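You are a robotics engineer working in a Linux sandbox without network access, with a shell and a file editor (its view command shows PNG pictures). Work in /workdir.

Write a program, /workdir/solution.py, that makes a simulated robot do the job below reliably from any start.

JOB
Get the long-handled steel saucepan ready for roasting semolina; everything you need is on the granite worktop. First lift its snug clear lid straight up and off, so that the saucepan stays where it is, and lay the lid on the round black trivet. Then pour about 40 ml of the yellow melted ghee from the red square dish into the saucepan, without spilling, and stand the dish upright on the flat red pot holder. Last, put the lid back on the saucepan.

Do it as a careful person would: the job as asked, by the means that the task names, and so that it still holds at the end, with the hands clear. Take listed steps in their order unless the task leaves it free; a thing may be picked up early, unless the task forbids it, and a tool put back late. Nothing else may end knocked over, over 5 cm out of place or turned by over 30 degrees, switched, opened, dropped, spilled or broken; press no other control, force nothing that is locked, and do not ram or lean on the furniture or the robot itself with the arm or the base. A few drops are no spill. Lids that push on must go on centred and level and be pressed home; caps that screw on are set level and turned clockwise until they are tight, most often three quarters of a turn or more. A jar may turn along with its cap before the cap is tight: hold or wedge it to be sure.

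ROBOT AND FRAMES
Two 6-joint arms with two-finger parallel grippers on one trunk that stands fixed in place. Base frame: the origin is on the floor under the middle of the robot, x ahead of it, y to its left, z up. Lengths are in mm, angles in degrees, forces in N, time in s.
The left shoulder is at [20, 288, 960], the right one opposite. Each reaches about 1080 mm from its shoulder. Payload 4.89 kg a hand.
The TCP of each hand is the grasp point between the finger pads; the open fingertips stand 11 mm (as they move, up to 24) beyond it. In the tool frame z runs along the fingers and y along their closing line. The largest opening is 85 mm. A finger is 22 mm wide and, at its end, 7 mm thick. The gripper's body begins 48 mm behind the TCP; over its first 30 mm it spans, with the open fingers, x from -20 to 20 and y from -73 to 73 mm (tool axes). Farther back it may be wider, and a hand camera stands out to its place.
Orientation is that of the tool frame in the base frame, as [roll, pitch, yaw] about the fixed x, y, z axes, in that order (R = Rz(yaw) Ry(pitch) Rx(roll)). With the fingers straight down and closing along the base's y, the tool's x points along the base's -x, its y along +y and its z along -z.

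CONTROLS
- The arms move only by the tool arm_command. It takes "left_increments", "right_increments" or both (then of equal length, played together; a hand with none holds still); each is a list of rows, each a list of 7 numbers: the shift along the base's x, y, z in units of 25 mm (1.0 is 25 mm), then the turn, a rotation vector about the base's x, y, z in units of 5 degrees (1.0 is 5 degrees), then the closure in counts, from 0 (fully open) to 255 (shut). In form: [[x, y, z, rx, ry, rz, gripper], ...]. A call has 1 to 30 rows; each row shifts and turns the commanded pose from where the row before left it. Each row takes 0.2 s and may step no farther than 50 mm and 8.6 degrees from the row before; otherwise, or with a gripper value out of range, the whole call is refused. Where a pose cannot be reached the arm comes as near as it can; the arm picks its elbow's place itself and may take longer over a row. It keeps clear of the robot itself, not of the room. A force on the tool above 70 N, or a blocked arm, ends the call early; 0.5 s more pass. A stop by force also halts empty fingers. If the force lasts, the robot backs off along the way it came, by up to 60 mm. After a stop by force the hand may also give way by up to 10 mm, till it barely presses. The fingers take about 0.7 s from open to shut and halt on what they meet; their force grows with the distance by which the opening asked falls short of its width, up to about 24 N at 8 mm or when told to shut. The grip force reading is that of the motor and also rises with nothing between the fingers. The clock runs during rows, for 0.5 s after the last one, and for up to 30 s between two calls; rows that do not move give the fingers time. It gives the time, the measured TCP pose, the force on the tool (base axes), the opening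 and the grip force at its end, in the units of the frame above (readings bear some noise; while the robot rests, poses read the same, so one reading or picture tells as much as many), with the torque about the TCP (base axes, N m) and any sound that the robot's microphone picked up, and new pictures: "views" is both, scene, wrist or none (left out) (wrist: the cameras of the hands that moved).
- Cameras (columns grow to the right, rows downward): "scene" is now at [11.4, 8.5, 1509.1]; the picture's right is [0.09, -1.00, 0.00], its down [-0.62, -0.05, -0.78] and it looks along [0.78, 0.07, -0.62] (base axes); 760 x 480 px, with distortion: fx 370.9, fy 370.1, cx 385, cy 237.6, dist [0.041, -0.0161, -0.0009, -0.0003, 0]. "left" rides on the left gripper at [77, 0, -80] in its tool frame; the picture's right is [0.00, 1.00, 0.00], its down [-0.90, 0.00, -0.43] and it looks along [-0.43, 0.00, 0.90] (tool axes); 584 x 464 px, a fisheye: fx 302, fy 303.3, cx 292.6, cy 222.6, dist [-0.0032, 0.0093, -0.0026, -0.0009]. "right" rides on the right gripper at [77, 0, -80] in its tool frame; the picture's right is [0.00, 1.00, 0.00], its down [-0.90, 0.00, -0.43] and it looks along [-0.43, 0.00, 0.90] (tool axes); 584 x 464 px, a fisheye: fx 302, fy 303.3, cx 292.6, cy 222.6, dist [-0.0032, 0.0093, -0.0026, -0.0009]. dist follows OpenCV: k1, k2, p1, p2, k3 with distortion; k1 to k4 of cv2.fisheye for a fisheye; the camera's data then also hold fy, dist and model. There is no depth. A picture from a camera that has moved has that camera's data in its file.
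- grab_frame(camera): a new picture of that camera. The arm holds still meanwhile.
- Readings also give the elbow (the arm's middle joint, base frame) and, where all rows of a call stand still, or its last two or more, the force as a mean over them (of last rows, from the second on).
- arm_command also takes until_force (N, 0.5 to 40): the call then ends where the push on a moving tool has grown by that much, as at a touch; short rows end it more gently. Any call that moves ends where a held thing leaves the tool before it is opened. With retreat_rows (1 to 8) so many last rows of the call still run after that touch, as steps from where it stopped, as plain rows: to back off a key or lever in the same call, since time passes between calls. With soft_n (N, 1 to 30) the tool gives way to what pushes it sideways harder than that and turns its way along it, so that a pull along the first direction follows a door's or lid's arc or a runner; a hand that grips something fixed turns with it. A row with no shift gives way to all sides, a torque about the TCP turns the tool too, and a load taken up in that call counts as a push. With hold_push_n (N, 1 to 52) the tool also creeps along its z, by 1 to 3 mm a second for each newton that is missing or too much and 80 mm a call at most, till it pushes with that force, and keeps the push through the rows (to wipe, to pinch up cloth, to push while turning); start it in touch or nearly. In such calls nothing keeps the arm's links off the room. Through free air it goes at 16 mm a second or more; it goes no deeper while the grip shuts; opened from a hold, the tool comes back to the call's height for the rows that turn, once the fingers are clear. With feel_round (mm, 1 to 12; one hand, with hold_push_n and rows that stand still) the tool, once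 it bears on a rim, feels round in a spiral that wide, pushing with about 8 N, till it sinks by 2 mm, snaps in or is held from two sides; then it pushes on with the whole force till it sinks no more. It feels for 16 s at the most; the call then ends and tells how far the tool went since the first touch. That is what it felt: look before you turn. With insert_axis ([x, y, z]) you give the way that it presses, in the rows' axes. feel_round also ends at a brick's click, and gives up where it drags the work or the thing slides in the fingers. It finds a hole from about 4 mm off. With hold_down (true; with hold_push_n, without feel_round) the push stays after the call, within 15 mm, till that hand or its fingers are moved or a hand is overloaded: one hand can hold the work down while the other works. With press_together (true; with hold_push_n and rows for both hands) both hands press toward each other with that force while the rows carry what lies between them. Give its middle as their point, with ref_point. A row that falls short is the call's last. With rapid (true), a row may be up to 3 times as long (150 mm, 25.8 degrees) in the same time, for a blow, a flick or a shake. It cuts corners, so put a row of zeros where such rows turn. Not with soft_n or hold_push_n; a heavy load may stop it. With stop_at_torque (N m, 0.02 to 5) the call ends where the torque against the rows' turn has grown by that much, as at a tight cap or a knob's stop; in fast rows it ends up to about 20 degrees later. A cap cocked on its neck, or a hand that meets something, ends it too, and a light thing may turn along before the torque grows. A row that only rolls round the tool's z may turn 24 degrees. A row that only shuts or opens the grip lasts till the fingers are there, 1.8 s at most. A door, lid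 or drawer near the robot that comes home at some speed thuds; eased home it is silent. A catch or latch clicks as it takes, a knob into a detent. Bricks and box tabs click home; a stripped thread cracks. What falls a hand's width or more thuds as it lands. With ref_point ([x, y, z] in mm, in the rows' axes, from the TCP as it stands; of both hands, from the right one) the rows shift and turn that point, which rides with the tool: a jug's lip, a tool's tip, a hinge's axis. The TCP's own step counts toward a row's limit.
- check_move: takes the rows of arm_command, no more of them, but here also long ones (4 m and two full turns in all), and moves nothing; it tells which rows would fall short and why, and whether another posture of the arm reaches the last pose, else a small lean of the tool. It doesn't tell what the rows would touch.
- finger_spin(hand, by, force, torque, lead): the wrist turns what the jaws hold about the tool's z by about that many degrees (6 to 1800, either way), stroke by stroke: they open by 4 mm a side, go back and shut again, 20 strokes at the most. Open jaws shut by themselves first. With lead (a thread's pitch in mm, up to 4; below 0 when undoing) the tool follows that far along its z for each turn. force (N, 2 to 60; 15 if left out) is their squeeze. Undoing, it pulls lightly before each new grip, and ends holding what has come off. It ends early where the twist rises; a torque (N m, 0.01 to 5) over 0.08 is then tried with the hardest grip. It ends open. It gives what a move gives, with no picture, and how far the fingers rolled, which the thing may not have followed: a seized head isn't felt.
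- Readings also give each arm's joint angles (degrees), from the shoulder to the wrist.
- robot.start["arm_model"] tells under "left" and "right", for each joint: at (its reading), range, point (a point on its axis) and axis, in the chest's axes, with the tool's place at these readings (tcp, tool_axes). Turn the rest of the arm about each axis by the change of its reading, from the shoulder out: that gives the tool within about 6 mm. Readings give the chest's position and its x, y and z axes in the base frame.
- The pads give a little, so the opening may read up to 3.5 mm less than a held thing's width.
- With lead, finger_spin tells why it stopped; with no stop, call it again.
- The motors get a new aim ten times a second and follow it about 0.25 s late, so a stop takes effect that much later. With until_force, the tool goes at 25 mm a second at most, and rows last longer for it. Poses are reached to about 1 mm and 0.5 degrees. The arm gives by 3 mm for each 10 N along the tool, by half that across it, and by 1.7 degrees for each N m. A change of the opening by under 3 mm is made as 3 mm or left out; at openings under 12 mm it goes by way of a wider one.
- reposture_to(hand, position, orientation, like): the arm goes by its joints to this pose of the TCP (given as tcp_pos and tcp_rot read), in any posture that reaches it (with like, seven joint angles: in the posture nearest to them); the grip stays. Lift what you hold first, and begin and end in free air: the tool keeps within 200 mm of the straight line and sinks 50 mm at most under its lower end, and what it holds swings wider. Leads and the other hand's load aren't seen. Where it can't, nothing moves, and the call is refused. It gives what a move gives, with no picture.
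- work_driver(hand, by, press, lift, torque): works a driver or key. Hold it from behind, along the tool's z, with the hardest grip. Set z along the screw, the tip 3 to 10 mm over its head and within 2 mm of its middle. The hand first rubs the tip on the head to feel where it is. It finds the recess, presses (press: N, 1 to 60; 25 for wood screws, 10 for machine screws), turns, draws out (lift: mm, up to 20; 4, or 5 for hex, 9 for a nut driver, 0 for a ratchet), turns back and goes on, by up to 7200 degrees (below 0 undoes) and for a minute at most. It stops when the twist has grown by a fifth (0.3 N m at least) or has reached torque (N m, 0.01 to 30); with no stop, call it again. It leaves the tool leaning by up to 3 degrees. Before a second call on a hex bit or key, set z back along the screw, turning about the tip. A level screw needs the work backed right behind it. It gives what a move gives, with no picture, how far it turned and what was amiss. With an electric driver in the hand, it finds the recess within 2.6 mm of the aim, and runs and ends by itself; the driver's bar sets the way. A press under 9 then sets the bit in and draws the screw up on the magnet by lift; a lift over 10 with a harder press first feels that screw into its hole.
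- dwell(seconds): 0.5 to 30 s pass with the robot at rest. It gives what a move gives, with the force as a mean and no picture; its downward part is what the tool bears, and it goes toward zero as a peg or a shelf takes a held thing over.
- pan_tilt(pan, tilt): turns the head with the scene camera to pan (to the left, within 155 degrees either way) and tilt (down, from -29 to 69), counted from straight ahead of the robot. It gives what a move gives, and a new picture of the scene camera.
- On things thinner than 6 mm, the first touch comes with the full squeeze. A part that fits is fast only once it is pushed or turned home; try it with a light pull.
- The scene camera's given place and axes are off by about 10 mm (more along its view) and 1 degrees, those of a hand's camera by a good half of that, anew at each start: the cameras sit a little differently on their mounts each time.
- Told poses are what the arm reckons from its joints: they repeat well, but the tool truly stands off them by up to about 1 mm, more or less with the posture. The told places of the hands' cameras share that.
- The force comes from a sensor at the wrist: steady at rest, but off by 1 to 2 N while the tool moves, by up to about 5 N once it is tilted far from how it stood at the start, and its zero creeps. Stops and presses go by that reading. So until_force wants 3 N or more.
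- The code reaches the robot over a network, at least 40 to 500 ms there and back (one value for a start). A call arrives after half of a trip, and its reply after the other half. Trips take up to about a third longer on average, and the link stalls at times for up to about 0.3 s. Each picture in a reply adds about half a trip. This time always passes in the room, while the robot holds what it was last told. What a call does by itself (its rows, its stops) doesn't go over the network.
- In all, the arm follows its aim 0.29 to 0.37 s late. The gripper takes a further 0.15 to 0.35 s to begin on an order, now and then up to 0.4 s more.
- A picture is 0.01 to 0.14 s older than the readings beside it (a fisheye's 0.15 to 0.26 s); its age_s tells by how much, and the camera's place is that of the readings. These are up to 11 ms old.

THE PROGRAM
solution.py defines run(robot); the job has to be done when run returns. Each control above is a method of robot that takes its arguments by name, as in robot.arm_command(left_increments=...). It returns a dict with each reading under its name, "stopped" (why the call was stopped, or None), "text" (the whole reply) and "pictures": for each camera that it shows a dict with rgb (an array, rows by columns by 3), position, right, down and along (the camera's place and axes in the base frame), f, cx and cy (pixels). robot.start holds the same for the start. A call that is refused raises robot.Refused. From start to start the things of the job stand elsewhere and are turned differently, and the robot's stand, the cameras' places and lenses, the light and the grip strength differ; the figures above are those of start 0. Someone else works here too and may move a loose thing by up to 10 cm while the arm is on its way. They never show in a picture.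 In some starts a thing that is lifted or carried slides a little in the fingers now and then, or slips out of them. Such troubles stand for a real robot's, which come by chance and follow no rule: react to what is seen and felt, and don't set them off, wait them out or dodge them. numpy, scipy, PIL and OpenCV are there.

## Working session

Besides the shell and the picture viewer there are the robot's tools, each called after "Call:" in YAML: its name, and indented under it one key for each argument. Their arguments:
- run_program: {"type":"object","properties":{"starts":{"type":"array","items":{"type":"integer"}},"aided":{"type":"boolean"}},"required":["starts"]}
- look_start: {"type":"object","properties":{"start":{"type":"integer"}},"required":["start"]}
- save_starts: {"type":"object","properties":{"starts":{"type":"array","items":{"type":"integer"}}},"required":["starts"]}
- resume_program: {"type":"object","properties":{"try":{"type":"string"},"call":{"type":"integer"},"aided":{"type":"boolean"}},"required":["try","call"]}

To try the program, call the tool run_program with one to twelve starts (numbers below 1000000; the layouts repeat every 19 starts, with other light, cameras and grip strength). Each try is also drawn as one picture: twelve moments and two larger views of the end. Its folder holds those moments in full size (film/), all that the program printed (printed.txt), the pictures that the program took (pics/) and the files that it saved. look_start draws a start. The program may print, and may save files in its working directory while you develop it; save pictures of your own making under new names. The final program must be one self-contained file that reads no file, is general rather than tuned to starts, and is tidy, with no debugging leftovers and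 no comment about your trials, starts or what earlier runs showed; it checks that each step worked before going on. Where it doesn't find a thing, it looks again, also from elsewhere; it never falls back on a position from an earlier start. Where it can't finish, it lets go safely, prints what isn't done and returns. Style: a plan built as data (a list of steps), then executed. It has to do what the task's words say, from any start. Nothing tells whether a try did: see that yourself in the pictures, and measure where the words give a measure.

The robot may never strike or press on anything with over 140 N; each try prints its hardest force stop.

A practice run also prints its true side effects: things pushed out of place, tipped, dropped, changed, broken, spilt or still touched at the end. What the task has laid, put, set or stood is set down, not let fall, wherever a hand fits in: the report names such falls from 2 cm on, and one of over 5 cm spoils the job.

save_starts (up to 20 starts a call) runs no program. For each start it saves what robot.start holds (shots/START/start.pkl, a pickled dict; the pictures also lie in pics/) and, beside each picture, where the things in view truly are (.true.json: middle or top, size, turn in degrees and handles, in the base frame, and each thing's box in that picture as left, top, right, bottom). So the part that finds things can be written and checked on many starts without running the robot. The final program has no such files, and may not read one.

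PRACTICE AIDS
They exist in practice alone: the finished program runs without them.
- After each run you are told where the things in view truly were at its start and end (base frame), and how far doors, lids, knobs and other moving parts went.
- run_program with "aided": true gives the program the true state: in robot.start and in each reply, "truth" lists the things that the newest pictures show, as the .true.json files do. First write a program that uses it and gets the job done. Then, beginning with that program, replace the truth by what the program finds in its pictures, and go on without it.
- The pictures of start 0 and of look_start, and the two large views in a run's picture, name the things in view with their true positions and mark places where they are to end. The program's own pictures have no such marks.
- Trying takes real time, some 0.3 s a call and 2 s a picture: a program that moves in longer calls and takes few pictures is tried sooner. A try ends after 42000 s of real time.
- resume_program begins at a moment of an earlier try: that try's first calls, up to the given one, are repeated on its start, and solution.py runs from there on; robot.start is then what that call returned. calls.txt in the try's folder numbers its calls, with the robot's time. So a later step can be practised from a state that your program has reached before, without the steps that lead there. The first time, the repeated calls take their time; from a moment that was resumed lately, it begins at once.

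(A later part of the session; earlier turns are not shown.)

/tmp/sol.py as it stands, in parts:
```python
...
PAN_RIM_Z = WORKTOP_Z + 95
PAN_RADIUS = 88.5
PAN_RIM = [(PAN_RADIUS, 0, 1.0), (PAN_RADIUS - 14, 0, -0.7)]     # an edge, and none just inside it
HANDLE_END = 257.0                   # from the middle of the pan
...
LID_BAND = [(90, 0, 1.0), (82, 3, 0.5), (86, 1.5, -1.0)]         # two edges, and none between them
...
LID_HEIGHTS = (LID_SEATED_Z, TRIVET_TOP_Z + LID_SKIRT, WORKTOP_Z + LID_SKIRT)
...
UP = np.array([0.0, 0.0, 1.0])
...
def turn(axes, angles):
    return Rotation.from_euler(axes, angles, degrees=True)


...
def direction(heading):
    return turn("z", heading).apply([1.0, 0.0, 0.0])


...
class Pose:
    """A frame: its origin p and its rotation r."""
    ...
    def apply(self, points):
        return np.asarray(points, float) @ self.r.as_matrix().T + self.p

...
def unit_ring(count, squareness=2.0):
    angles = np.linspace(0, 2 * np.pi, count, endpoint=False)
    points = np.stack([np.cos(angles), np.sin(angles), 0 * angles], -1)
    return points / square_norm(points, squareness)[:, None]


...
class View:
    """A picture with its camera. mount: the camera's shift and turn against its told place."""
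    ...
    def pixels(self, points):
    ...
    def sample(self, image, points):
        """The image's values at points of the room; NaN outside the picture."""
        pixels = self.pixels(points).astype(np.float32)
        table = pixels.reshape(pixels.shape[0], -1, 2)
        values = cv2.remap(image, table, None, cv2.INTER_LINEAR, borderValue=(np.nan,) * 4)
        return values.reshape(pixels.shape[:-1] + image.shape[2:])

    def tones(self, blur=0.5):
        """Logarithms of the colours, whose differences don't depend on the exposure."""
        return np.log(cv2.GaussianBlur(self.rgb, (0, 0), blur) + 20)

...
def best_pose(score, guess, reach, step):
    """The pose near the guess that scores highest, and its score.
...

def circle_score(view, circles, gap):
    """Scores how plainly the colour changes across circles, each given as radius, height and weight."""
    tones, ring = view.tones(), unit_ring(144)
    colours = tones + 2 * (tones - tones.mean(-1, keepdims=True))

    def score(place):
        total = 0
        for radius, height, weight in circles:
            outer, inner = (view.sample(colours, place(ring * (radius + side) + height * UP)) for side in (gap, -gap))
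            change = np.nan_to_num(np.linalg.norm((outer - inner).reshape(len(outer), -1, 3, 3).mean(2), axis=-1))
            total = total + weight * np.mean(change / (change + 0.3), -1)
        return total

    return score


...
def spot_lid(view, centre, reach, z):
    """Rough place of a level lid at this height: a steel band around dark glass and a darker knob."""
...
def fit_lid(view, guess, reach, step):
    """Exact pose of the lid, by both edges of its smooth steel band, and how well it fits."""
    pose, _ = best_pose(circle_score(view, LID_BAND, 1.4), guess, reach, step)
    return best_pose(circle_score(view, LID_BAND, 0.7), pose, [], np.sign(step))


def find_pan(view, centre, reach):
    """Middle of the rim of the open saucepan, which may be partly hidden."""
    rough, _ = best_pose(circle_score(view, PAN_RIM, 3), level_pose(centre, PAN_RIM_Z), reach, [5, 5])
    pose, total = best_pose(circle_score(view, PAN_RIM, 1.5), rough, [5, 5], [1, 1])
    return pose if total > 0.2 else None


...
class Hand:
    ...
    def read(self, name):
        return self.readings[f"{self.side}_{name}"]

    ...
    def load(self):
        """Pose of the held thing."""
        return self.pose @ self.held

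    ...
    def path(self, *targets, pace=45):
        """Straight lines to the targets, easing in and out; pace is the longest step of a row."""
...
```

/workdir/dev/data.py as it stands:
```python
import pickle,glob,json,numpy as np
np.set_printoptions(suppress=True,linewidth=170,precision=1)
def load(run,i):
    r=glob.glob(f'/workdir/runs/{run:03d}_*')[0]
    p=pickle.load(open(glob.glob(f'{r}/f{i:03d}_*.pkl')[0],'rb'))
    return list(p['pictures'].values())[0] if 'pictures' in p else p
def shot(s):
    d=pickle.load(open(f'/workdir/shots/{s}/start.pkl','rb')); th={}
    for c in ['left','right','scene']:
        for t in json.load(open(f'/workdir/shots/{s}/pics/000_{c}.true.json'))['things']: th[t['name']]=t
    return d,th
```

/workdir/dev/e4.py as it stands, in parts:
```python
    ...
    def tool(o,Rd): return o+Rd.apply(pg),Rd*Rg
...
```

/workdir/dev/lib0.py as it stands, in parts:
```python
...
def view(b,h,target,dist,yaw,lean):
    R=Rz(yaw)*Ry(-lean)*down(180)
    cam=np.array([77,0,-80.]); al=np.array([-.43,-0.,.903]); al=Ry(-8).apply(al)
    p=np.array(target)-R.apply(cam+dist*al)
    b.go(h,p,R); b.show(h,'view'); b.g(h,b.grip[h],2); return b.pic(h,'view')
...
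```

View /tmp/m.png

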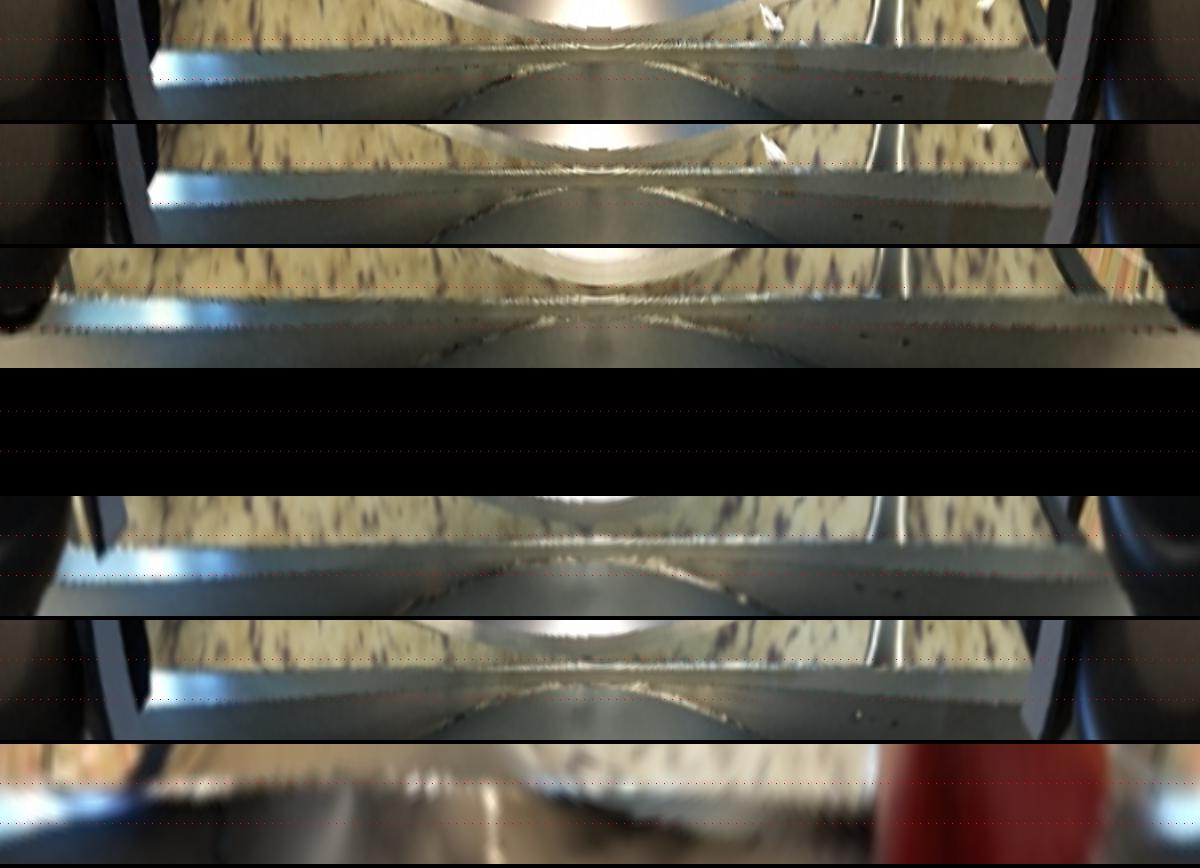

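View /tmp/m2.png

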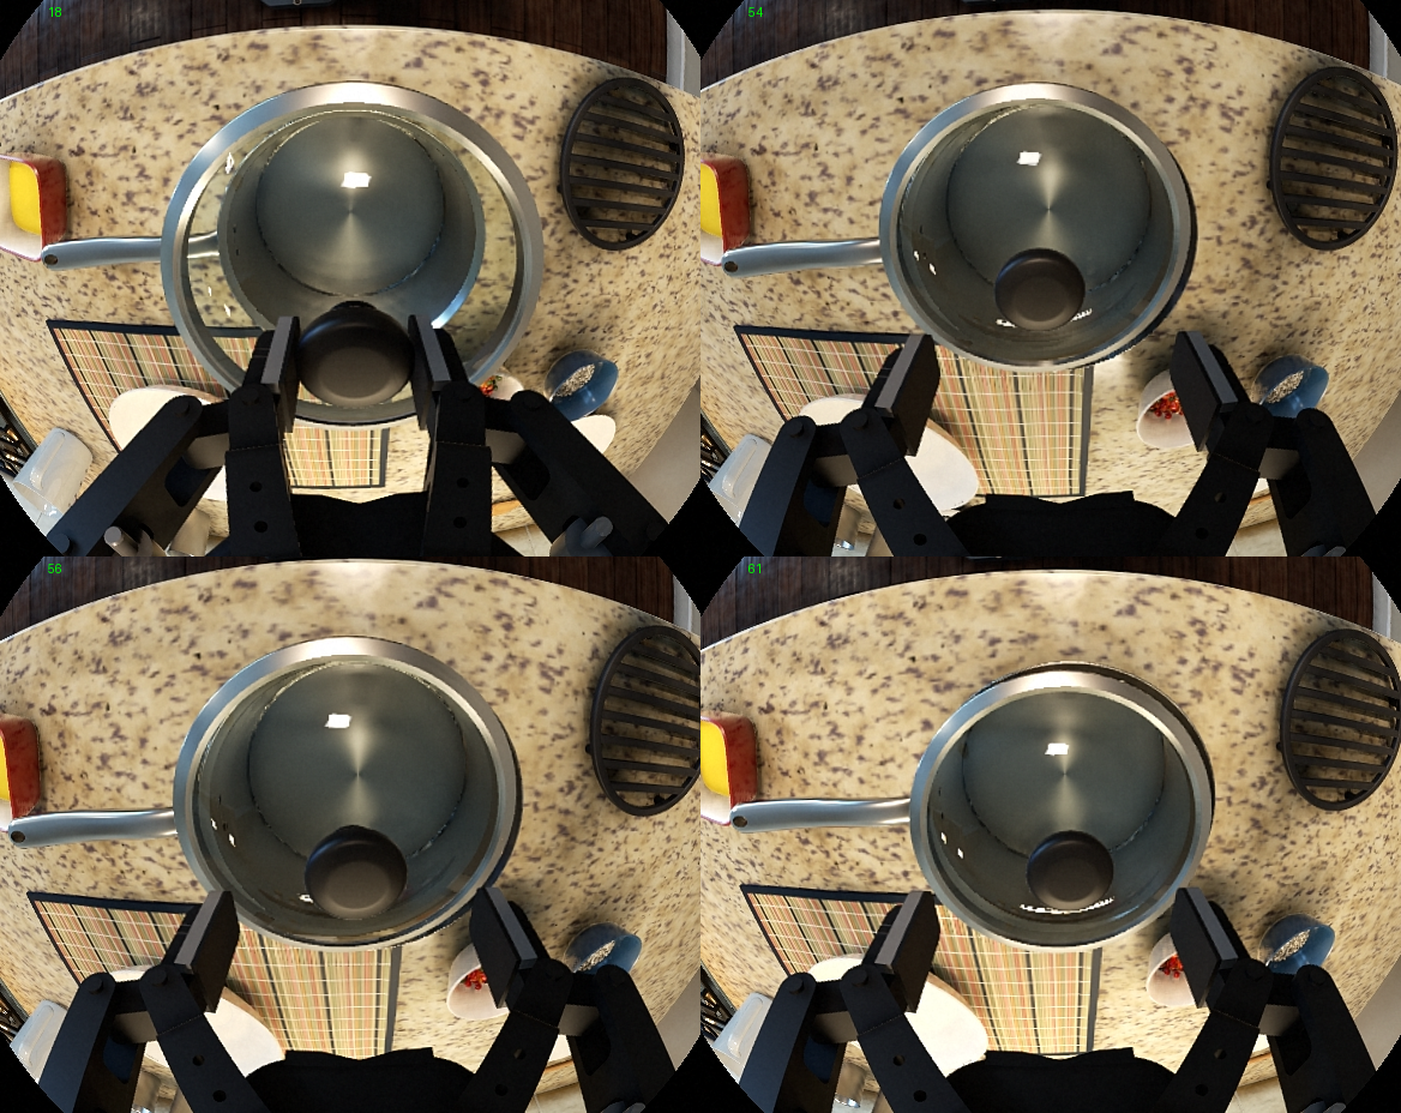

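```bash
cd /workdir; cat > t7.py <<'E'
import sys; sys.path.insert(0,'dev'); sys.path.insert(0,'/tmp')
from data import *
from sol import *
def pan_true(p):
    t=[t for t in p['truth'] if t['name']=='saucepan'][0]
    return np.array(t['centre'],float)-83*direction(t['yaw'])
m10=load(10,18)['mount']
S=[]
for run,i in ((10,18),(10,26),(10,34),(10,42),(10,50),(10,58),(10,65),(9,16),(9,17),(9,18),(8,32),(8,33)):
    p=load(run,i); v=View(p,m10 if run==9 else p['mount']); c=pan_true(p); c[2]=995; S.append((v,c))
def signed(view,r,gap,kind):
    t=view.tones(); ring=unit_ring(144)
    im={'warm':t[...,0]-t[...,2],'bright':t.mean(-1),'red':t[...,0].copy(),'mix':t[...,0]-0.6*t[...,2]}[kind]
    cap={'warm':.12,'bright':.3,'red':.3,'mix':.2}[kind]
    def score(place):
        o,i=(view.sample(im,place(ring*(r+s))) for s in (gap,-gap))
        ch=np.nan_to_num(o-i); return np.mean(ch/(abs(ch)+cap),-1)
    return score
np.set_printoptions(precision=1,linewidth=200)
for kind in ('unsigned','warm','bright','mix'):
  for gap in (0.8,1.3):
    for r in (86.5,87,87.5,88):
        E=[];T=[]
        for v,c in S:
            sc=circle_score(v,[(r,0,1)],gap) if kind=='unsigned' else signed(v,r,gap,kind)
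            p,t=best_pose(sc,Pose(c),[5,5],[1,1]); E.append((p.p-c)[:2]); T.append(t)
        E=np.array(E); print(kind,gap,r,'score %.2f'%np.mean(T),'mean',E.mean(0),'sd',E.std(0).round(2),E[:,0])
E
python t7.py
```

```text
unsigned 0.8 86.5 score 0.46 mean [-1.  -0.1] sd [0.5 0.7] [-1.  -0.8 -2.  -0.1 -1.  -1.5 -1.1 -0.5 -0.8 -1.  -1.3 -0.9]
unsigned 0.8 87 score 0.52 mean [-0.2 -0.3] sd [0.4 0.3] [-0.4 -0.4 -0.1  0.3 -0.3 -0.9  0.8 -0.1 -0.2 -0.5 -0.6 -0.4]
unsigned 0.8 87.5 score 0.55 mean [ 0.2 -0.2] sd [0.4 0.2] [ 0.   0.3  0.3  0.9  0.1 -0.5  1.2  0.3  0.1  0.1  0.   0.1]
unsigned 0.8 88 score 0.56 mean [ 0.8 -0.1] sd [0.4 0.3] [ 0.6  0.8  0.9  1.3  0.7 -0.   1.8  0.9  0.5  0.5  0.4  0.7]
unsigned 1.3 86.5 score 0.54 mean [-0.4 -0.4] sd [0.5 0.2] [-0.6 -0.4 -0.1  0.1 -0.8 -1.2  0.7 -0.3 -0.7 -0.6 -0.7 -0.7]
unsigned 1.3 87 score 0.58 mean [-0.  -0.3] sd [0.5 0.3] [-0.   0.2  0.3  0.4 -0.7 -0.6  1.1  0.2 -0.1 -0.  -0.5 -0.2]
unsigned 1.3 87.5 score 0.60 mean [ 0.4 -0.2] sd [0.5 0.3] [ 0.4  0.5  0.7  1.1 -0.4 -0.3  1.6  0.5  0.3  0.4  0.2  0.3]
unsigned 1.3 88 score 0.61 mean [1. 0.] sd [0.4 0.4] [0.9 1.1 1.2 1.3 0.7 0.4 2.  1.  0.8 0.8 0.6 0.7]
warm 0.8 86.5 score 0.25 mean [-2.7 -0.7] sd [0.5 0.2] [-2.9 -2.7 -2.4 -2.2 -2.8 -3.3 -1.6 -2.5 -2.9 -3.  -3.5 -3.1]
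warm 0.8 87 score 0.30 mean [-2.2 -0.7] sd [0.5 0.2] [-2.5 -2.1 -1.8 -1.6 -2.2 -2.8 -0.9 -2.1 -2.4 -2.3 -2.9 -2.6]
warm 0.8 87.5 score 0.33 mean [-1.6 -0.7] sd [0.5 0.2] [-1.8 -1.6 -1.3 -1.1 -1.6 -2.3 -0.5 -1.5 -1.8 -1.9 -2.4 -2. ]
warm 0.8 88 score 0.35 mean [-1.  -0.8] sd [0.5 0.2] [-1.1 -1.  -0.8 -0.4 -1.  -1.8  0.1 -0.7 -1.2 -1.3 -1.9 -1.5]
warm 1.3 86.5 score 0.31 mean [-2.5 -0.5] sd [1.5 0.8] [-3.2 -2.9 -2.7 -2.6  2.1 -3.8 -1.8 -2.3 -3.  -3.3 -3.6 -3.4]
warm 1.3 87 score 0.36 mean [-2.4 -0.7] sd [0.5 0.2] [-2.8 -2.4 -2.2 -2.  -2.4 -3.2 -1.2 -2.1 -2.5 -2.5 -3.1 -2.8]
warm 1.3 87.5 score 0.39 mean [-1.9 -0.7] sd [0.5 0.3] [-2.2 -1.9 -1.7 -1.5 -1.9 -2.7 -0.8 -1.6 -2.1 -2.1 -2.6 -2.2]
warm 1.3 88 score 0.40 mean [-1.4 -0.7] sd [0.5 0.2] [-1.5 -1.3 -1.2 -0.7 -1.3 -2.2 -0.4 -0.9 -1.6 -1.6 -2.1 -1.6]
bright 0.8 86.5 score 0.23 mean [-1.  -1.4] sd [1.  1.3] [-1.  -0.8 -0.6 -0.2 -3.7 -1.5  0.4 -0.4 -1.  -1.1 -1.4 -0.9]
bright 0.8 87 score 0.24 mean [-0.3 -0.1] sd [0.5 0.4] [-0.5 -0.2 -0.1  0.3 -0.4 -1.   0.8 -0.2 -0.7 -0.6 -0.8 -0.4]
bright 0.8 87.5 score 0.28 mean [0.3 0.2] sd [0.5 0.2] [ 0.   0.4  0.4  0.9  0.2 -0.4  1.4  0.1 -0.   0.1 -0.1  0.2]
bright 0.8 88 score 0.31 mean [0.8 0.2] sd [0.4 0.3] [0.6 0.8 0.9 1.4 0.8 0.1 1.9 0.7 0.7 0.7 0.5 0.8]
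bright 1.3 86.5 score 0.26 mean [-1.3 -1.4] sd [1.7 1.5] [-0.6 -0.3 -0.2 -5.9 -3.9 -1.3  0.6 -0.4 -0.9 -0.9 -1.3 -0.7]
bright 1.3 87 score 0.28 mean [-0.6 -0.3] sd [1.6 1.3] [-0.1  0.2  0.3 -5.6 -0.9 -0.6  1.1 -0.3 -0.3 -0.3 -0.7 -0.1]
bright 1.3 87.5 score 0.31 mean [0.6 0.3] sd [0.5 0.3] [ 0.5  0.8  0.8  1.2  0.1 -0.2  1.7  0.2  0.3  0.5  0.1  0.5]
bright 1.3 88 score 0.33 mean [1.1 0.4] sd [0.4 0.3] [1.1 1.3 1.3 1.5 0.7 0.5 2.2 0.8 1.  1.  0.7 1.1]
mix 0.8 86.5 score 0.21 mean [-1.2 -0.3] sd [1.2 0.7] [-1.  -0.8 -0.7 -0.3 -4.9 -1.5  0.2 -0.6 -1.2 -1.2 -1.3 -0.8]
mix 0.8 87 score 0.25 mean [-0.4 -0.2] sd [0.5 0.3] [-0.5 -0.2 -0.2  0.4 -0.5 -1.1  0.7 -0.2 -0.7 -0.7 -0.8 -0.3]
mix 0.8 87.5 score 0.28 mean [0.2 0. ] sd [0.5 0.3] [ 0.   0.3  0.4  0.9  0.1 -0.5  1.3  0.1 -0.1 -0.  -0.1  0.3]
mix 0.8 88 score 0.30 mean [ 0.7 -0. ] sd [0.5 0.2] [ 0.6  0.8  0.9  1.4  0.6 -0.   1.8  0.6  0.4  0.6  0.4  0.8]
mix 1.3 86.5 score 0.26 mean [-1.  -0.3] sd [0.8 0.3] [-0.6 -0.4 -0.3  0.1 -1.9 -1.3 -2.9 -0.4 -0.9 -1.9 -1.2 -0.5]
mix 1.3 87 score 0.30 mean [-0.2 -0.1] sd [0.7 0.3] [-0.2  0.2  0.2  0.7 -1.4 -0.7  1.1 -0.2 -0.3 -1.5 -0.6  0.1]
mix 1.3 87.5 score 0.33 mean [0.4 0. ] sd [0.6 0.3] [ 0.5  0.7  0.8  1.2 -0.8 -0.2  1.6  0.2  0.2  0.2  0.1  0.7]
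mix 1.3 88 score 0.34 mean [0.9 0.1] sd [0.6 0.3] [ 1.   1.1  1.3  1.5 -0.2  0.3  2.2  0.4  0.7  0.7  0.6  1.2]
```

```bash
cd /workdir; python - <<'E'
p='/workdir/dev/p1.py'; s=open(p).read()
s=s.replace('PAN_RADIUS = 88.5','PAN_RADIUS = 87.4')
s=s.replace('''PAN_RIM = [(PAN_RADIUS, 0, 1.0), (PAN_RADIUS - 14, 0, -0.7)]     # an edge, and none just inside it''','''PAN_RIM = [(PAN_RADIUS, 0, 1.0), (PAN_RADIUS - 13, 0, -0.7)]     # an edge, and none just inside it''')
s=s.replace('''    pose, total = best_pose(circle_score(view, PAN_RIM, 1.5), rough, [5, 5], [1, 1])
    return pose if total > 0.2 else None
''','''    pose, total = best_pose(circle_score(view, PAN_RIM, 1.5), rough, [5, 5], [1, 1])
    return best_pose(circle_score(view, PAN_RIM[:1], 0.8), pose, [3, 3], [0.5, 0.5])[0] if total > 0.2 else None
''')
s=s.replace('''def circle_score(view, circles, gap):''','''def circle_score(view, circles, gap, count=144):''').replace("tones, ring = view.tones(), unit_ring(144)","tones, ring = view.tones(), unit_ring(count)")
open(p,'w').write(s)
E
cat dev/p1.py dev/p2.py > /tmp/sol.py; cat > t8.py <<'E'
import sys,time,glob; sys.path.insert(0,'dev'); sys.path.insert(0,'/tmp')
from data import *
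from sol import *
def tr(p,n): return [t for t in p['truth'] if t['name']==n][0]
def find2(view,centre,reach):
    fits=[]
    for z in sorted(LID_HEIGHTS, key=lambda height: abs(height - centre[2])):
        rough = spot_lid(view, centre, reach, z)
        if rough is None: continue
        level, level_fit = fit_lid(view, rough, [15, 15, 3], [1.5, 1.5, 3])
        leaning, _ = best_pose(circle_score(view, LID_BAND, 2, CNT), rough, REACH, STEP)
        leaning, fit = fit_lid(view, leaning, [], [2, 2, 2, 2, 2])
        return level,level_fit,leaning,fit
np.set_printoptions(precision=1,linewidth=200)
L=[(10,i) for i in (14,15,16,22,24,38,46,54,55,56,61,62,63,68)]+[(8,i) for i in (12,14,19,29,30,35)]
for CNT,REACH,STEP in ((48,[12,12,12,9,9],[4,4,4,3,3]),(72,[9,9,6,6,6],[3,3,3,2,2])):
  print(CNT,REACH)
  for run,i in L:
    p=load(run,i); v=View(p,p['mount']); t=tr(p,'saucepan lid'); c=np.array(t['centre'])-[0,0,18.3]
    t0=time.process_time(); a,fa,b,fb=find2(v,c+[5,-7,0],[140,140])
    print(run,i,'true tilt',t['tilt'],'level',a.p-c,round(fa,2),'lean',b.p-c,round(b.tilt,1),round(fb,2),'cpu %.1f'%(time.process_time()-t0))
E
python t8.py
```

```text
48 [12, 12, 12, 9, 9]
10 14 true tilt 0 level [ 0.2 -0.   0.7] 0.79 lean [ 0.2 -0.   0.8] 0.1 0.79 cpu 0.8
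10 15 true tilt 0 level [ 0.1 -0.3  0.4] 0.74 lean [ 0.2 -0.7  0.7] 0.9 0.74 cpu 0.9
10 16 true tilt 0 level [ 0.2 -0.1  0.8] 0.76 lean [  0.3  -8.2 -11.2] 8.6 0.5 cpu 0.9
10 22 true tilt 0 level [-0.  -0.4  0.5] 0.8 lean [-0.  -0.8  0.5] 0.6 0.8 cpu 0.8
10 24 true tilt 0 level [-0.   0.1  0.8] 0.75 lean [ 0.2 -0.   0.1] 3.3 0.6 cpu 0.9
10 38 true tilt 0 level [0.3 0.1 0.2] 0.78 lean [ 0.6 -0.4  0.5] 0.9 0.79 cpu 0.8
10 46 true tilt 0 level [-0.7  0.1 -0.1] 0.77 lean [-0.3  0.   0.5] 1.0 0.78 cpu 0.8
10 54 true tilt 4 level [-2.4 -4.1 -0.9] 0.63 lean [-0.9 -1.7  0.1] 4.0 0.89 cpu 0.9
10 55 true tilt 4 level [-1.8 -3.4 -1.5] 0.71 lean [-0.9 -1.9  0.2] 3.8 0.84 cpu 0.8
10 56 true tilt 4 level [-2.1 -1.7 -4.5] 0.64 lean [-0.9  0.4  4.7] 8.3 0.55 cpu 0.9
10 61 true tilt 3 level [ 0.4 -0.7 -1.7] 0.61 lean [ 0.4 -1.1  0.1] 2.5 0.65 cpu 0.9
10 62 true tilt 3 level [ 0.9 -1.   2.2] 0.77 lean [0.5 0.1 0.9] 2.8 0.82 cpu 0.8
10 63 true tilt 3 level [ 0.7 -0.7  0.3] 0.6 lean [0.9 0.3 0.6] 2.7 0.63 cpu 0.9
10 68 true tilt 0 level [ 0.5 -0.4  1. ] 0.78 lean [ 0.6 -0.5  0.8] 0.3 0.79 cpu 0.9
8 12 true tilt 0 level [-0.  -0.2 -0.7] 0.67 lean [ 0.3 -0.3 -0.3] 0.8 0.67 cpu 0.9
8 14 true tilt 0 level [-0.2 -0.5  0. ] 0.74 lean [ 2.   4.8 -3.3] 4.3 0.44 cpu 0.9
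8 19 true tilt 0 level [-0.3 -0.3 -0.1] 0.75 lean [ 0.  -0.9 -1.1] 5.2 0.58 cpu 0.9
8 29 true tilt 0 level [-0.4 -0.2 -0.1] 0.72 lean [-0.4 -0.6  0.1] 0.9 0.72 cpu 0.8
8 30 true tilt 0 level [-0.2 -0.1  0.1] 0.75 lean [-0.2 -0.4  0.1] 0.5 0.75 cpu 0.9
8 35 true tilt 0 level [-0.  -0.1 -0.4] 0.69 lean [-1.7 -0.7 -0.9] 6.5 0.48 cpu 0.9
72 [9, 9, 6, 6, 6]
10 14 true tilt 0 level [ 0.2 -0.   0.7] 0.79 lean [ 0.2 -0.1  0.8] 0.1 0.79 cpu 0.9
10 15 true tilt 0 level [ 0.1 -0.3  0.4] 0.74 lean [ 0.2 -0.6  0.7] 0.7 0.74 cpu 0.9
10 16 true tilt 0 level [ 0.2 -0.1  0.8] 0.76 lean [ 0.2 -0.7  1. ] 0.9 0.77 cpu 0.9
10 22 true tilt 0 level [-0.  -0.4  0.5] 0.8 lean [-0.1 -0.8  0.2] 0.7 0.8 cpu 0.9
10 24 true tilt 0 level [-0.   0.1  0.8] 0.75 lean [ 0.3 -0.   0.2] 3.5 0.6 cpu 0.9
10 38 true tilt 0 level [0.3 0.1 0.2] 0.78 lean [ 0.6 -0.4  0.5] 0.9 0.79 cpu 0.9
10 46 true tilt 0 level [-0.7  0.1 -0.1] 0.77 lean [-0.3 -0.1  0.3] 0.8 0.78 cpu 0.9
10 54 true tilt 4 level [-2.4 -4.1 -0.9] 0.63 lean [-0.9 -1.8  0.1] 3.9 0.89 cpu 0.8
10 55 true tilt 4 level [-1.8 -3.4 -1.5] 0.71 lean [-0.9 -1.9  0.3] 3.8 0.84 cpu 0.9
10 56 true tilt 4 level [-2.1 -1.7 -4.5] 0.64 lean [-0.8 -1.3  0.2] 4.1 0.83 cpu 0.9
10 61 true tilt 3 level [ 0.4 -0.7 -1.7] 0.61 lean [ 0.4 -0.3  0.9] 2.9 0.83 cpu 0.8
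10 62 true tilt 3 level [ 0.9 -1.   2.2] 0.77 lean [ 0.5 -0.2  0.6] 2.8 0.82 cpu 0.8
10 63 true tilt 3 level [ 0.7 -0.7  0.3] 0.6 lean [ 0.8 -0.5  0.8] 1.6 0.62 cpu 0.9
10 68 true tilt 0 level [ 0.5 -0.4  1. ] 0.78 lean [ 0.6 -0.9  1. ] 0.7 0.79 cpu 0.9
8 12 true tilt 0 level [-0.  -0.2 -0.7] 0.67 lean [ 0.3 -0.4 -0.3] 0.9 0.67 cpu 0.9
8 14 true tilt 0 level [-0.2 -0.5  0. ] 0.74 lean [-0.8 -0.4  0.1] 0.4 0.74 cpu 0.9
8 19 true tilt 0 level [-0.3 -0.3 -0.1] 0.75 lean [-0.1 -0.7  0.1] 0.8 0.75 cpu 0.9
8 29 true tilt 0 level [-0.4 -0.2 -0.1] 0.72 lean [-0.5 -0.6  0.1] 0.9 0.72 cpu 0.9
8 30 true tilt 0 level [-0.2 -0.1  0.1] 0.75 lean [ 0.2  0.1 -0. ] 3.6 0.64 cpu 0.9
8 35 true tilt 0 level [-0.  -0.1 -0.4] 0.69 lean [ 0.  -0.4 -0.4] 0.5 0.69 cpu 0.9
```

```bash
cd /workdir; cat > t9.py <<'E'
import sys,time,glob; sys.path.insert(0,'dev'); sys.path.insert(0,'/tmp')
from data import *
from sol import *
from PIL import Image,ImageDraw
def tr(p,n): return [t for t in p['truth'] if t['name']==n][0]
np.set_printoptions(precision=1,linewidth=200)
ims=[]
for run,i in ((10,64),(10,66),(10,59),(10,19)):
    p=load(run,i); v=View(p,p['mount']); t=tr(p,'saucepan lid'); c=np.array(t['centre'])-[0,0,18.3]
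    st=p['state']; tool=Pose(st['left_tcp_pos'],turn('xyz',st['left_tcp_rot'])); g=tool@Pose(p['held'][0],Rotation.from_quat(p['held'][1]))
    print(run,i,t['centre'],t['tilt'],t['handles'],t['foot_top_z'],'guess',g.p,g.r.as_rotvec(degrees=True))
    a,fa=fit_lid(v,g,[12,0,12,0,10],[1.5,.5,1.5,.5,2]); print(' now',a.p,a.r.as_rotvec(degrees=True),fa)
    for ry in np.arange(-8,9,1.):
        q=Pose(c,turn('y',ry)); b,fb=best_pose(circle_score(v,LID_BAND,0.7),q,[6,1,6],[1,1,1]); b2,fb2=best_pose(circle_score(v,LID_BAND,1.4),q,[6,1,6],[1,1,1]); print('   ',ry,b.p,round(fb,2),b2.p,round(fb2,2))
    im=Image.fromarray(p['rgb']).resize((1168,928),Image.LANCZOS); d=ImageDraw.Draw(im)
    for r,h in ((90,0),(82,3)):
        for x,y in v.pixels(a.apply(unit_ring(90)*r+h*UP))*2+.5: d.ellipse([x-1,y-1,x+1,y+1],fill=(255,0,0))
    ims.append(np.array(im)[60:800,220:980])
    if i==66: break
Image.fromarray(np.hstack(ims)).save('/tmp/m.png')
E
python t9.py
```

```text
10 64 [656.0, 150.0, 1052.0] 3 [[655.0, 150.0, 1075.0]] [1016.0, 1089.0] guess [ 657.   149.4 1033.9] [-0.  -0.   0.1]
 now [ 655.8  150.1 1030. ] [-0.5 -6.1  0.1] 0.5259535908699036
    -8.0 [ 653.9  149.8 1029.4] 0.49 [ 654.7  150.1 1029.1] 0.56
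    -7.0 [ 655.5  149.7 1029.6] 0.51 [ 655.3  149.8 1029.5] 0.57
    -6.0 [ 655.8  149.8 1030.3] 0.53 [ 655.7  149.9 1030.1] 0.56
    -5.0 [ 656.2  149.7 1030.9] 0.5 [ 655.7  150.1 1030. ] 0.56
    -4.0 [ 656.7  148.8 1036.8] 0.5 [ 656.2  150.1 1030.3] 0.55
    -3.0 [ 657.1  149.3 1037.5] 0.49 [ 656.5  150.  1030.7] 0.53
    -2.0 [ 657.3  149.4 1038.5] 0.49 [ 656.3  148.8 1032.3] 0.52
    -1.0 [ 656.6  147.7 1034. ] 0.54 [ 656.4  147.7 1034. ] 0.58
    0.0 [ 657.1  147.5 1035. ] 0.56 [ 655.9  148.5 1032. ] 0.53
    1.0 [ 657.6  150.  1039.6] 0.48 [ 656.9  148.1 1033.5] 0.55
    2.0 [ 658.5  150.  1040.2] 0.45 [ 659.   150.1 1040.2] 0.5
    3.0 [ 656.8  148.4 1030.6] 0.43 [ 656.7  148.9 1030.4] 0.47
    4.0 [ 656.6  148.  1030.3] 0.45 [ 656.4  148.3 1030.4] 0.48
    5.0 [ 656.3  148.  1027. ] 0.45 [ 657.   148.1 1031. ] 0.5
    6.0 [ 656.6  148.1 1029. ] 0.45 [ 656.5  147.5 1028.5] 0.52
    7.0 [ 656.8  147.9 1029.8] 0.44 [ 656.9  147.6 1029.5] 0.53
    8.0 [ 657.7  148.1 1030.3] 0.44 [ 656.5  148.4 1028.1] 0.48
10 66 [649.0, 153.0, 1038.0] 4 [[650.0, 153.0, 1061.0]] [1001.0, 1075.0] guess [ 646.   153.5 1016.1] [0.1 0.3 0.4]
 now [ 646.2  153.2 1016. ] [0.2 0.3 0.4] 0.5375367999076843
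    -8.0 [ 642.9  151.4 1021.2] 0.46 [ 644.5  151.9 1024.1] 0.47
    -7.0 [ 643.2  151.5 1020.7] 0.48 [ 644.6  151.4 1022.5] 0.53
    -6.0 [ 644.1  151.7 1021.7] 0.48 [ 643.6  151.5 1021.1] 0.54
    -5.0 [ 644.8  151.5 1022.3] 0.49 [ 645.1  151.9 1021.7] 0.55
    -4.0 [ 645.5  151.8 1023.1] 0.48 [ 645.5  151.8 1021.9] 0.55
    -3.0 [ 646.6  152.  1023.5] 0.5 [ 646.8  151.9 1023.3] 0.54
    -2.0 [ 644.5  153.  1015.4] 0.51 [ 644.9  153.4 1014.8] 0.58
    -1.0 [ 645.6  153.4 1015.5] 0.53 [ 645.3  153.6 1015.2] 0.59
    0.0 [ 646.2  153.4 1016.1] 0.54 [ 646.   153.6 1016. ] 0.58
    1.0 [ 646.1  150.8 1019.3] 0.59 [ 646.2  153.8 1015.9] 0.57
    2.0 [ 646.8  153.4 1016.3] 0.49 [ 646.4  153.5 1015.9] 0.58
    3.0 [ 647.   150.8 1020.4] 0.69 [ 647.1  150.5 1020.2] 0.73
    4.0 [ 648.2  150.6 1020.5] 0.69 [ 646.6  152.7 1017.4] 0.54
    5.0 [ 647.   151.4 1019.6] 0.55 [ 645.6  151.5 1015.5] 0.54
    6.0 [ 647.6  151.1 1020.5] 0.56 [ 647.8  151.1 1020.1] 0.62
    7.0 [ 646.9  151.6 1017.4] 0.53 [ 646.4  151.8 1017.7] 0.57
    8.0 [ 647.3  151.3 1018.4] 0.54 [ 647.4  151.3 1018.3] 0.59
```

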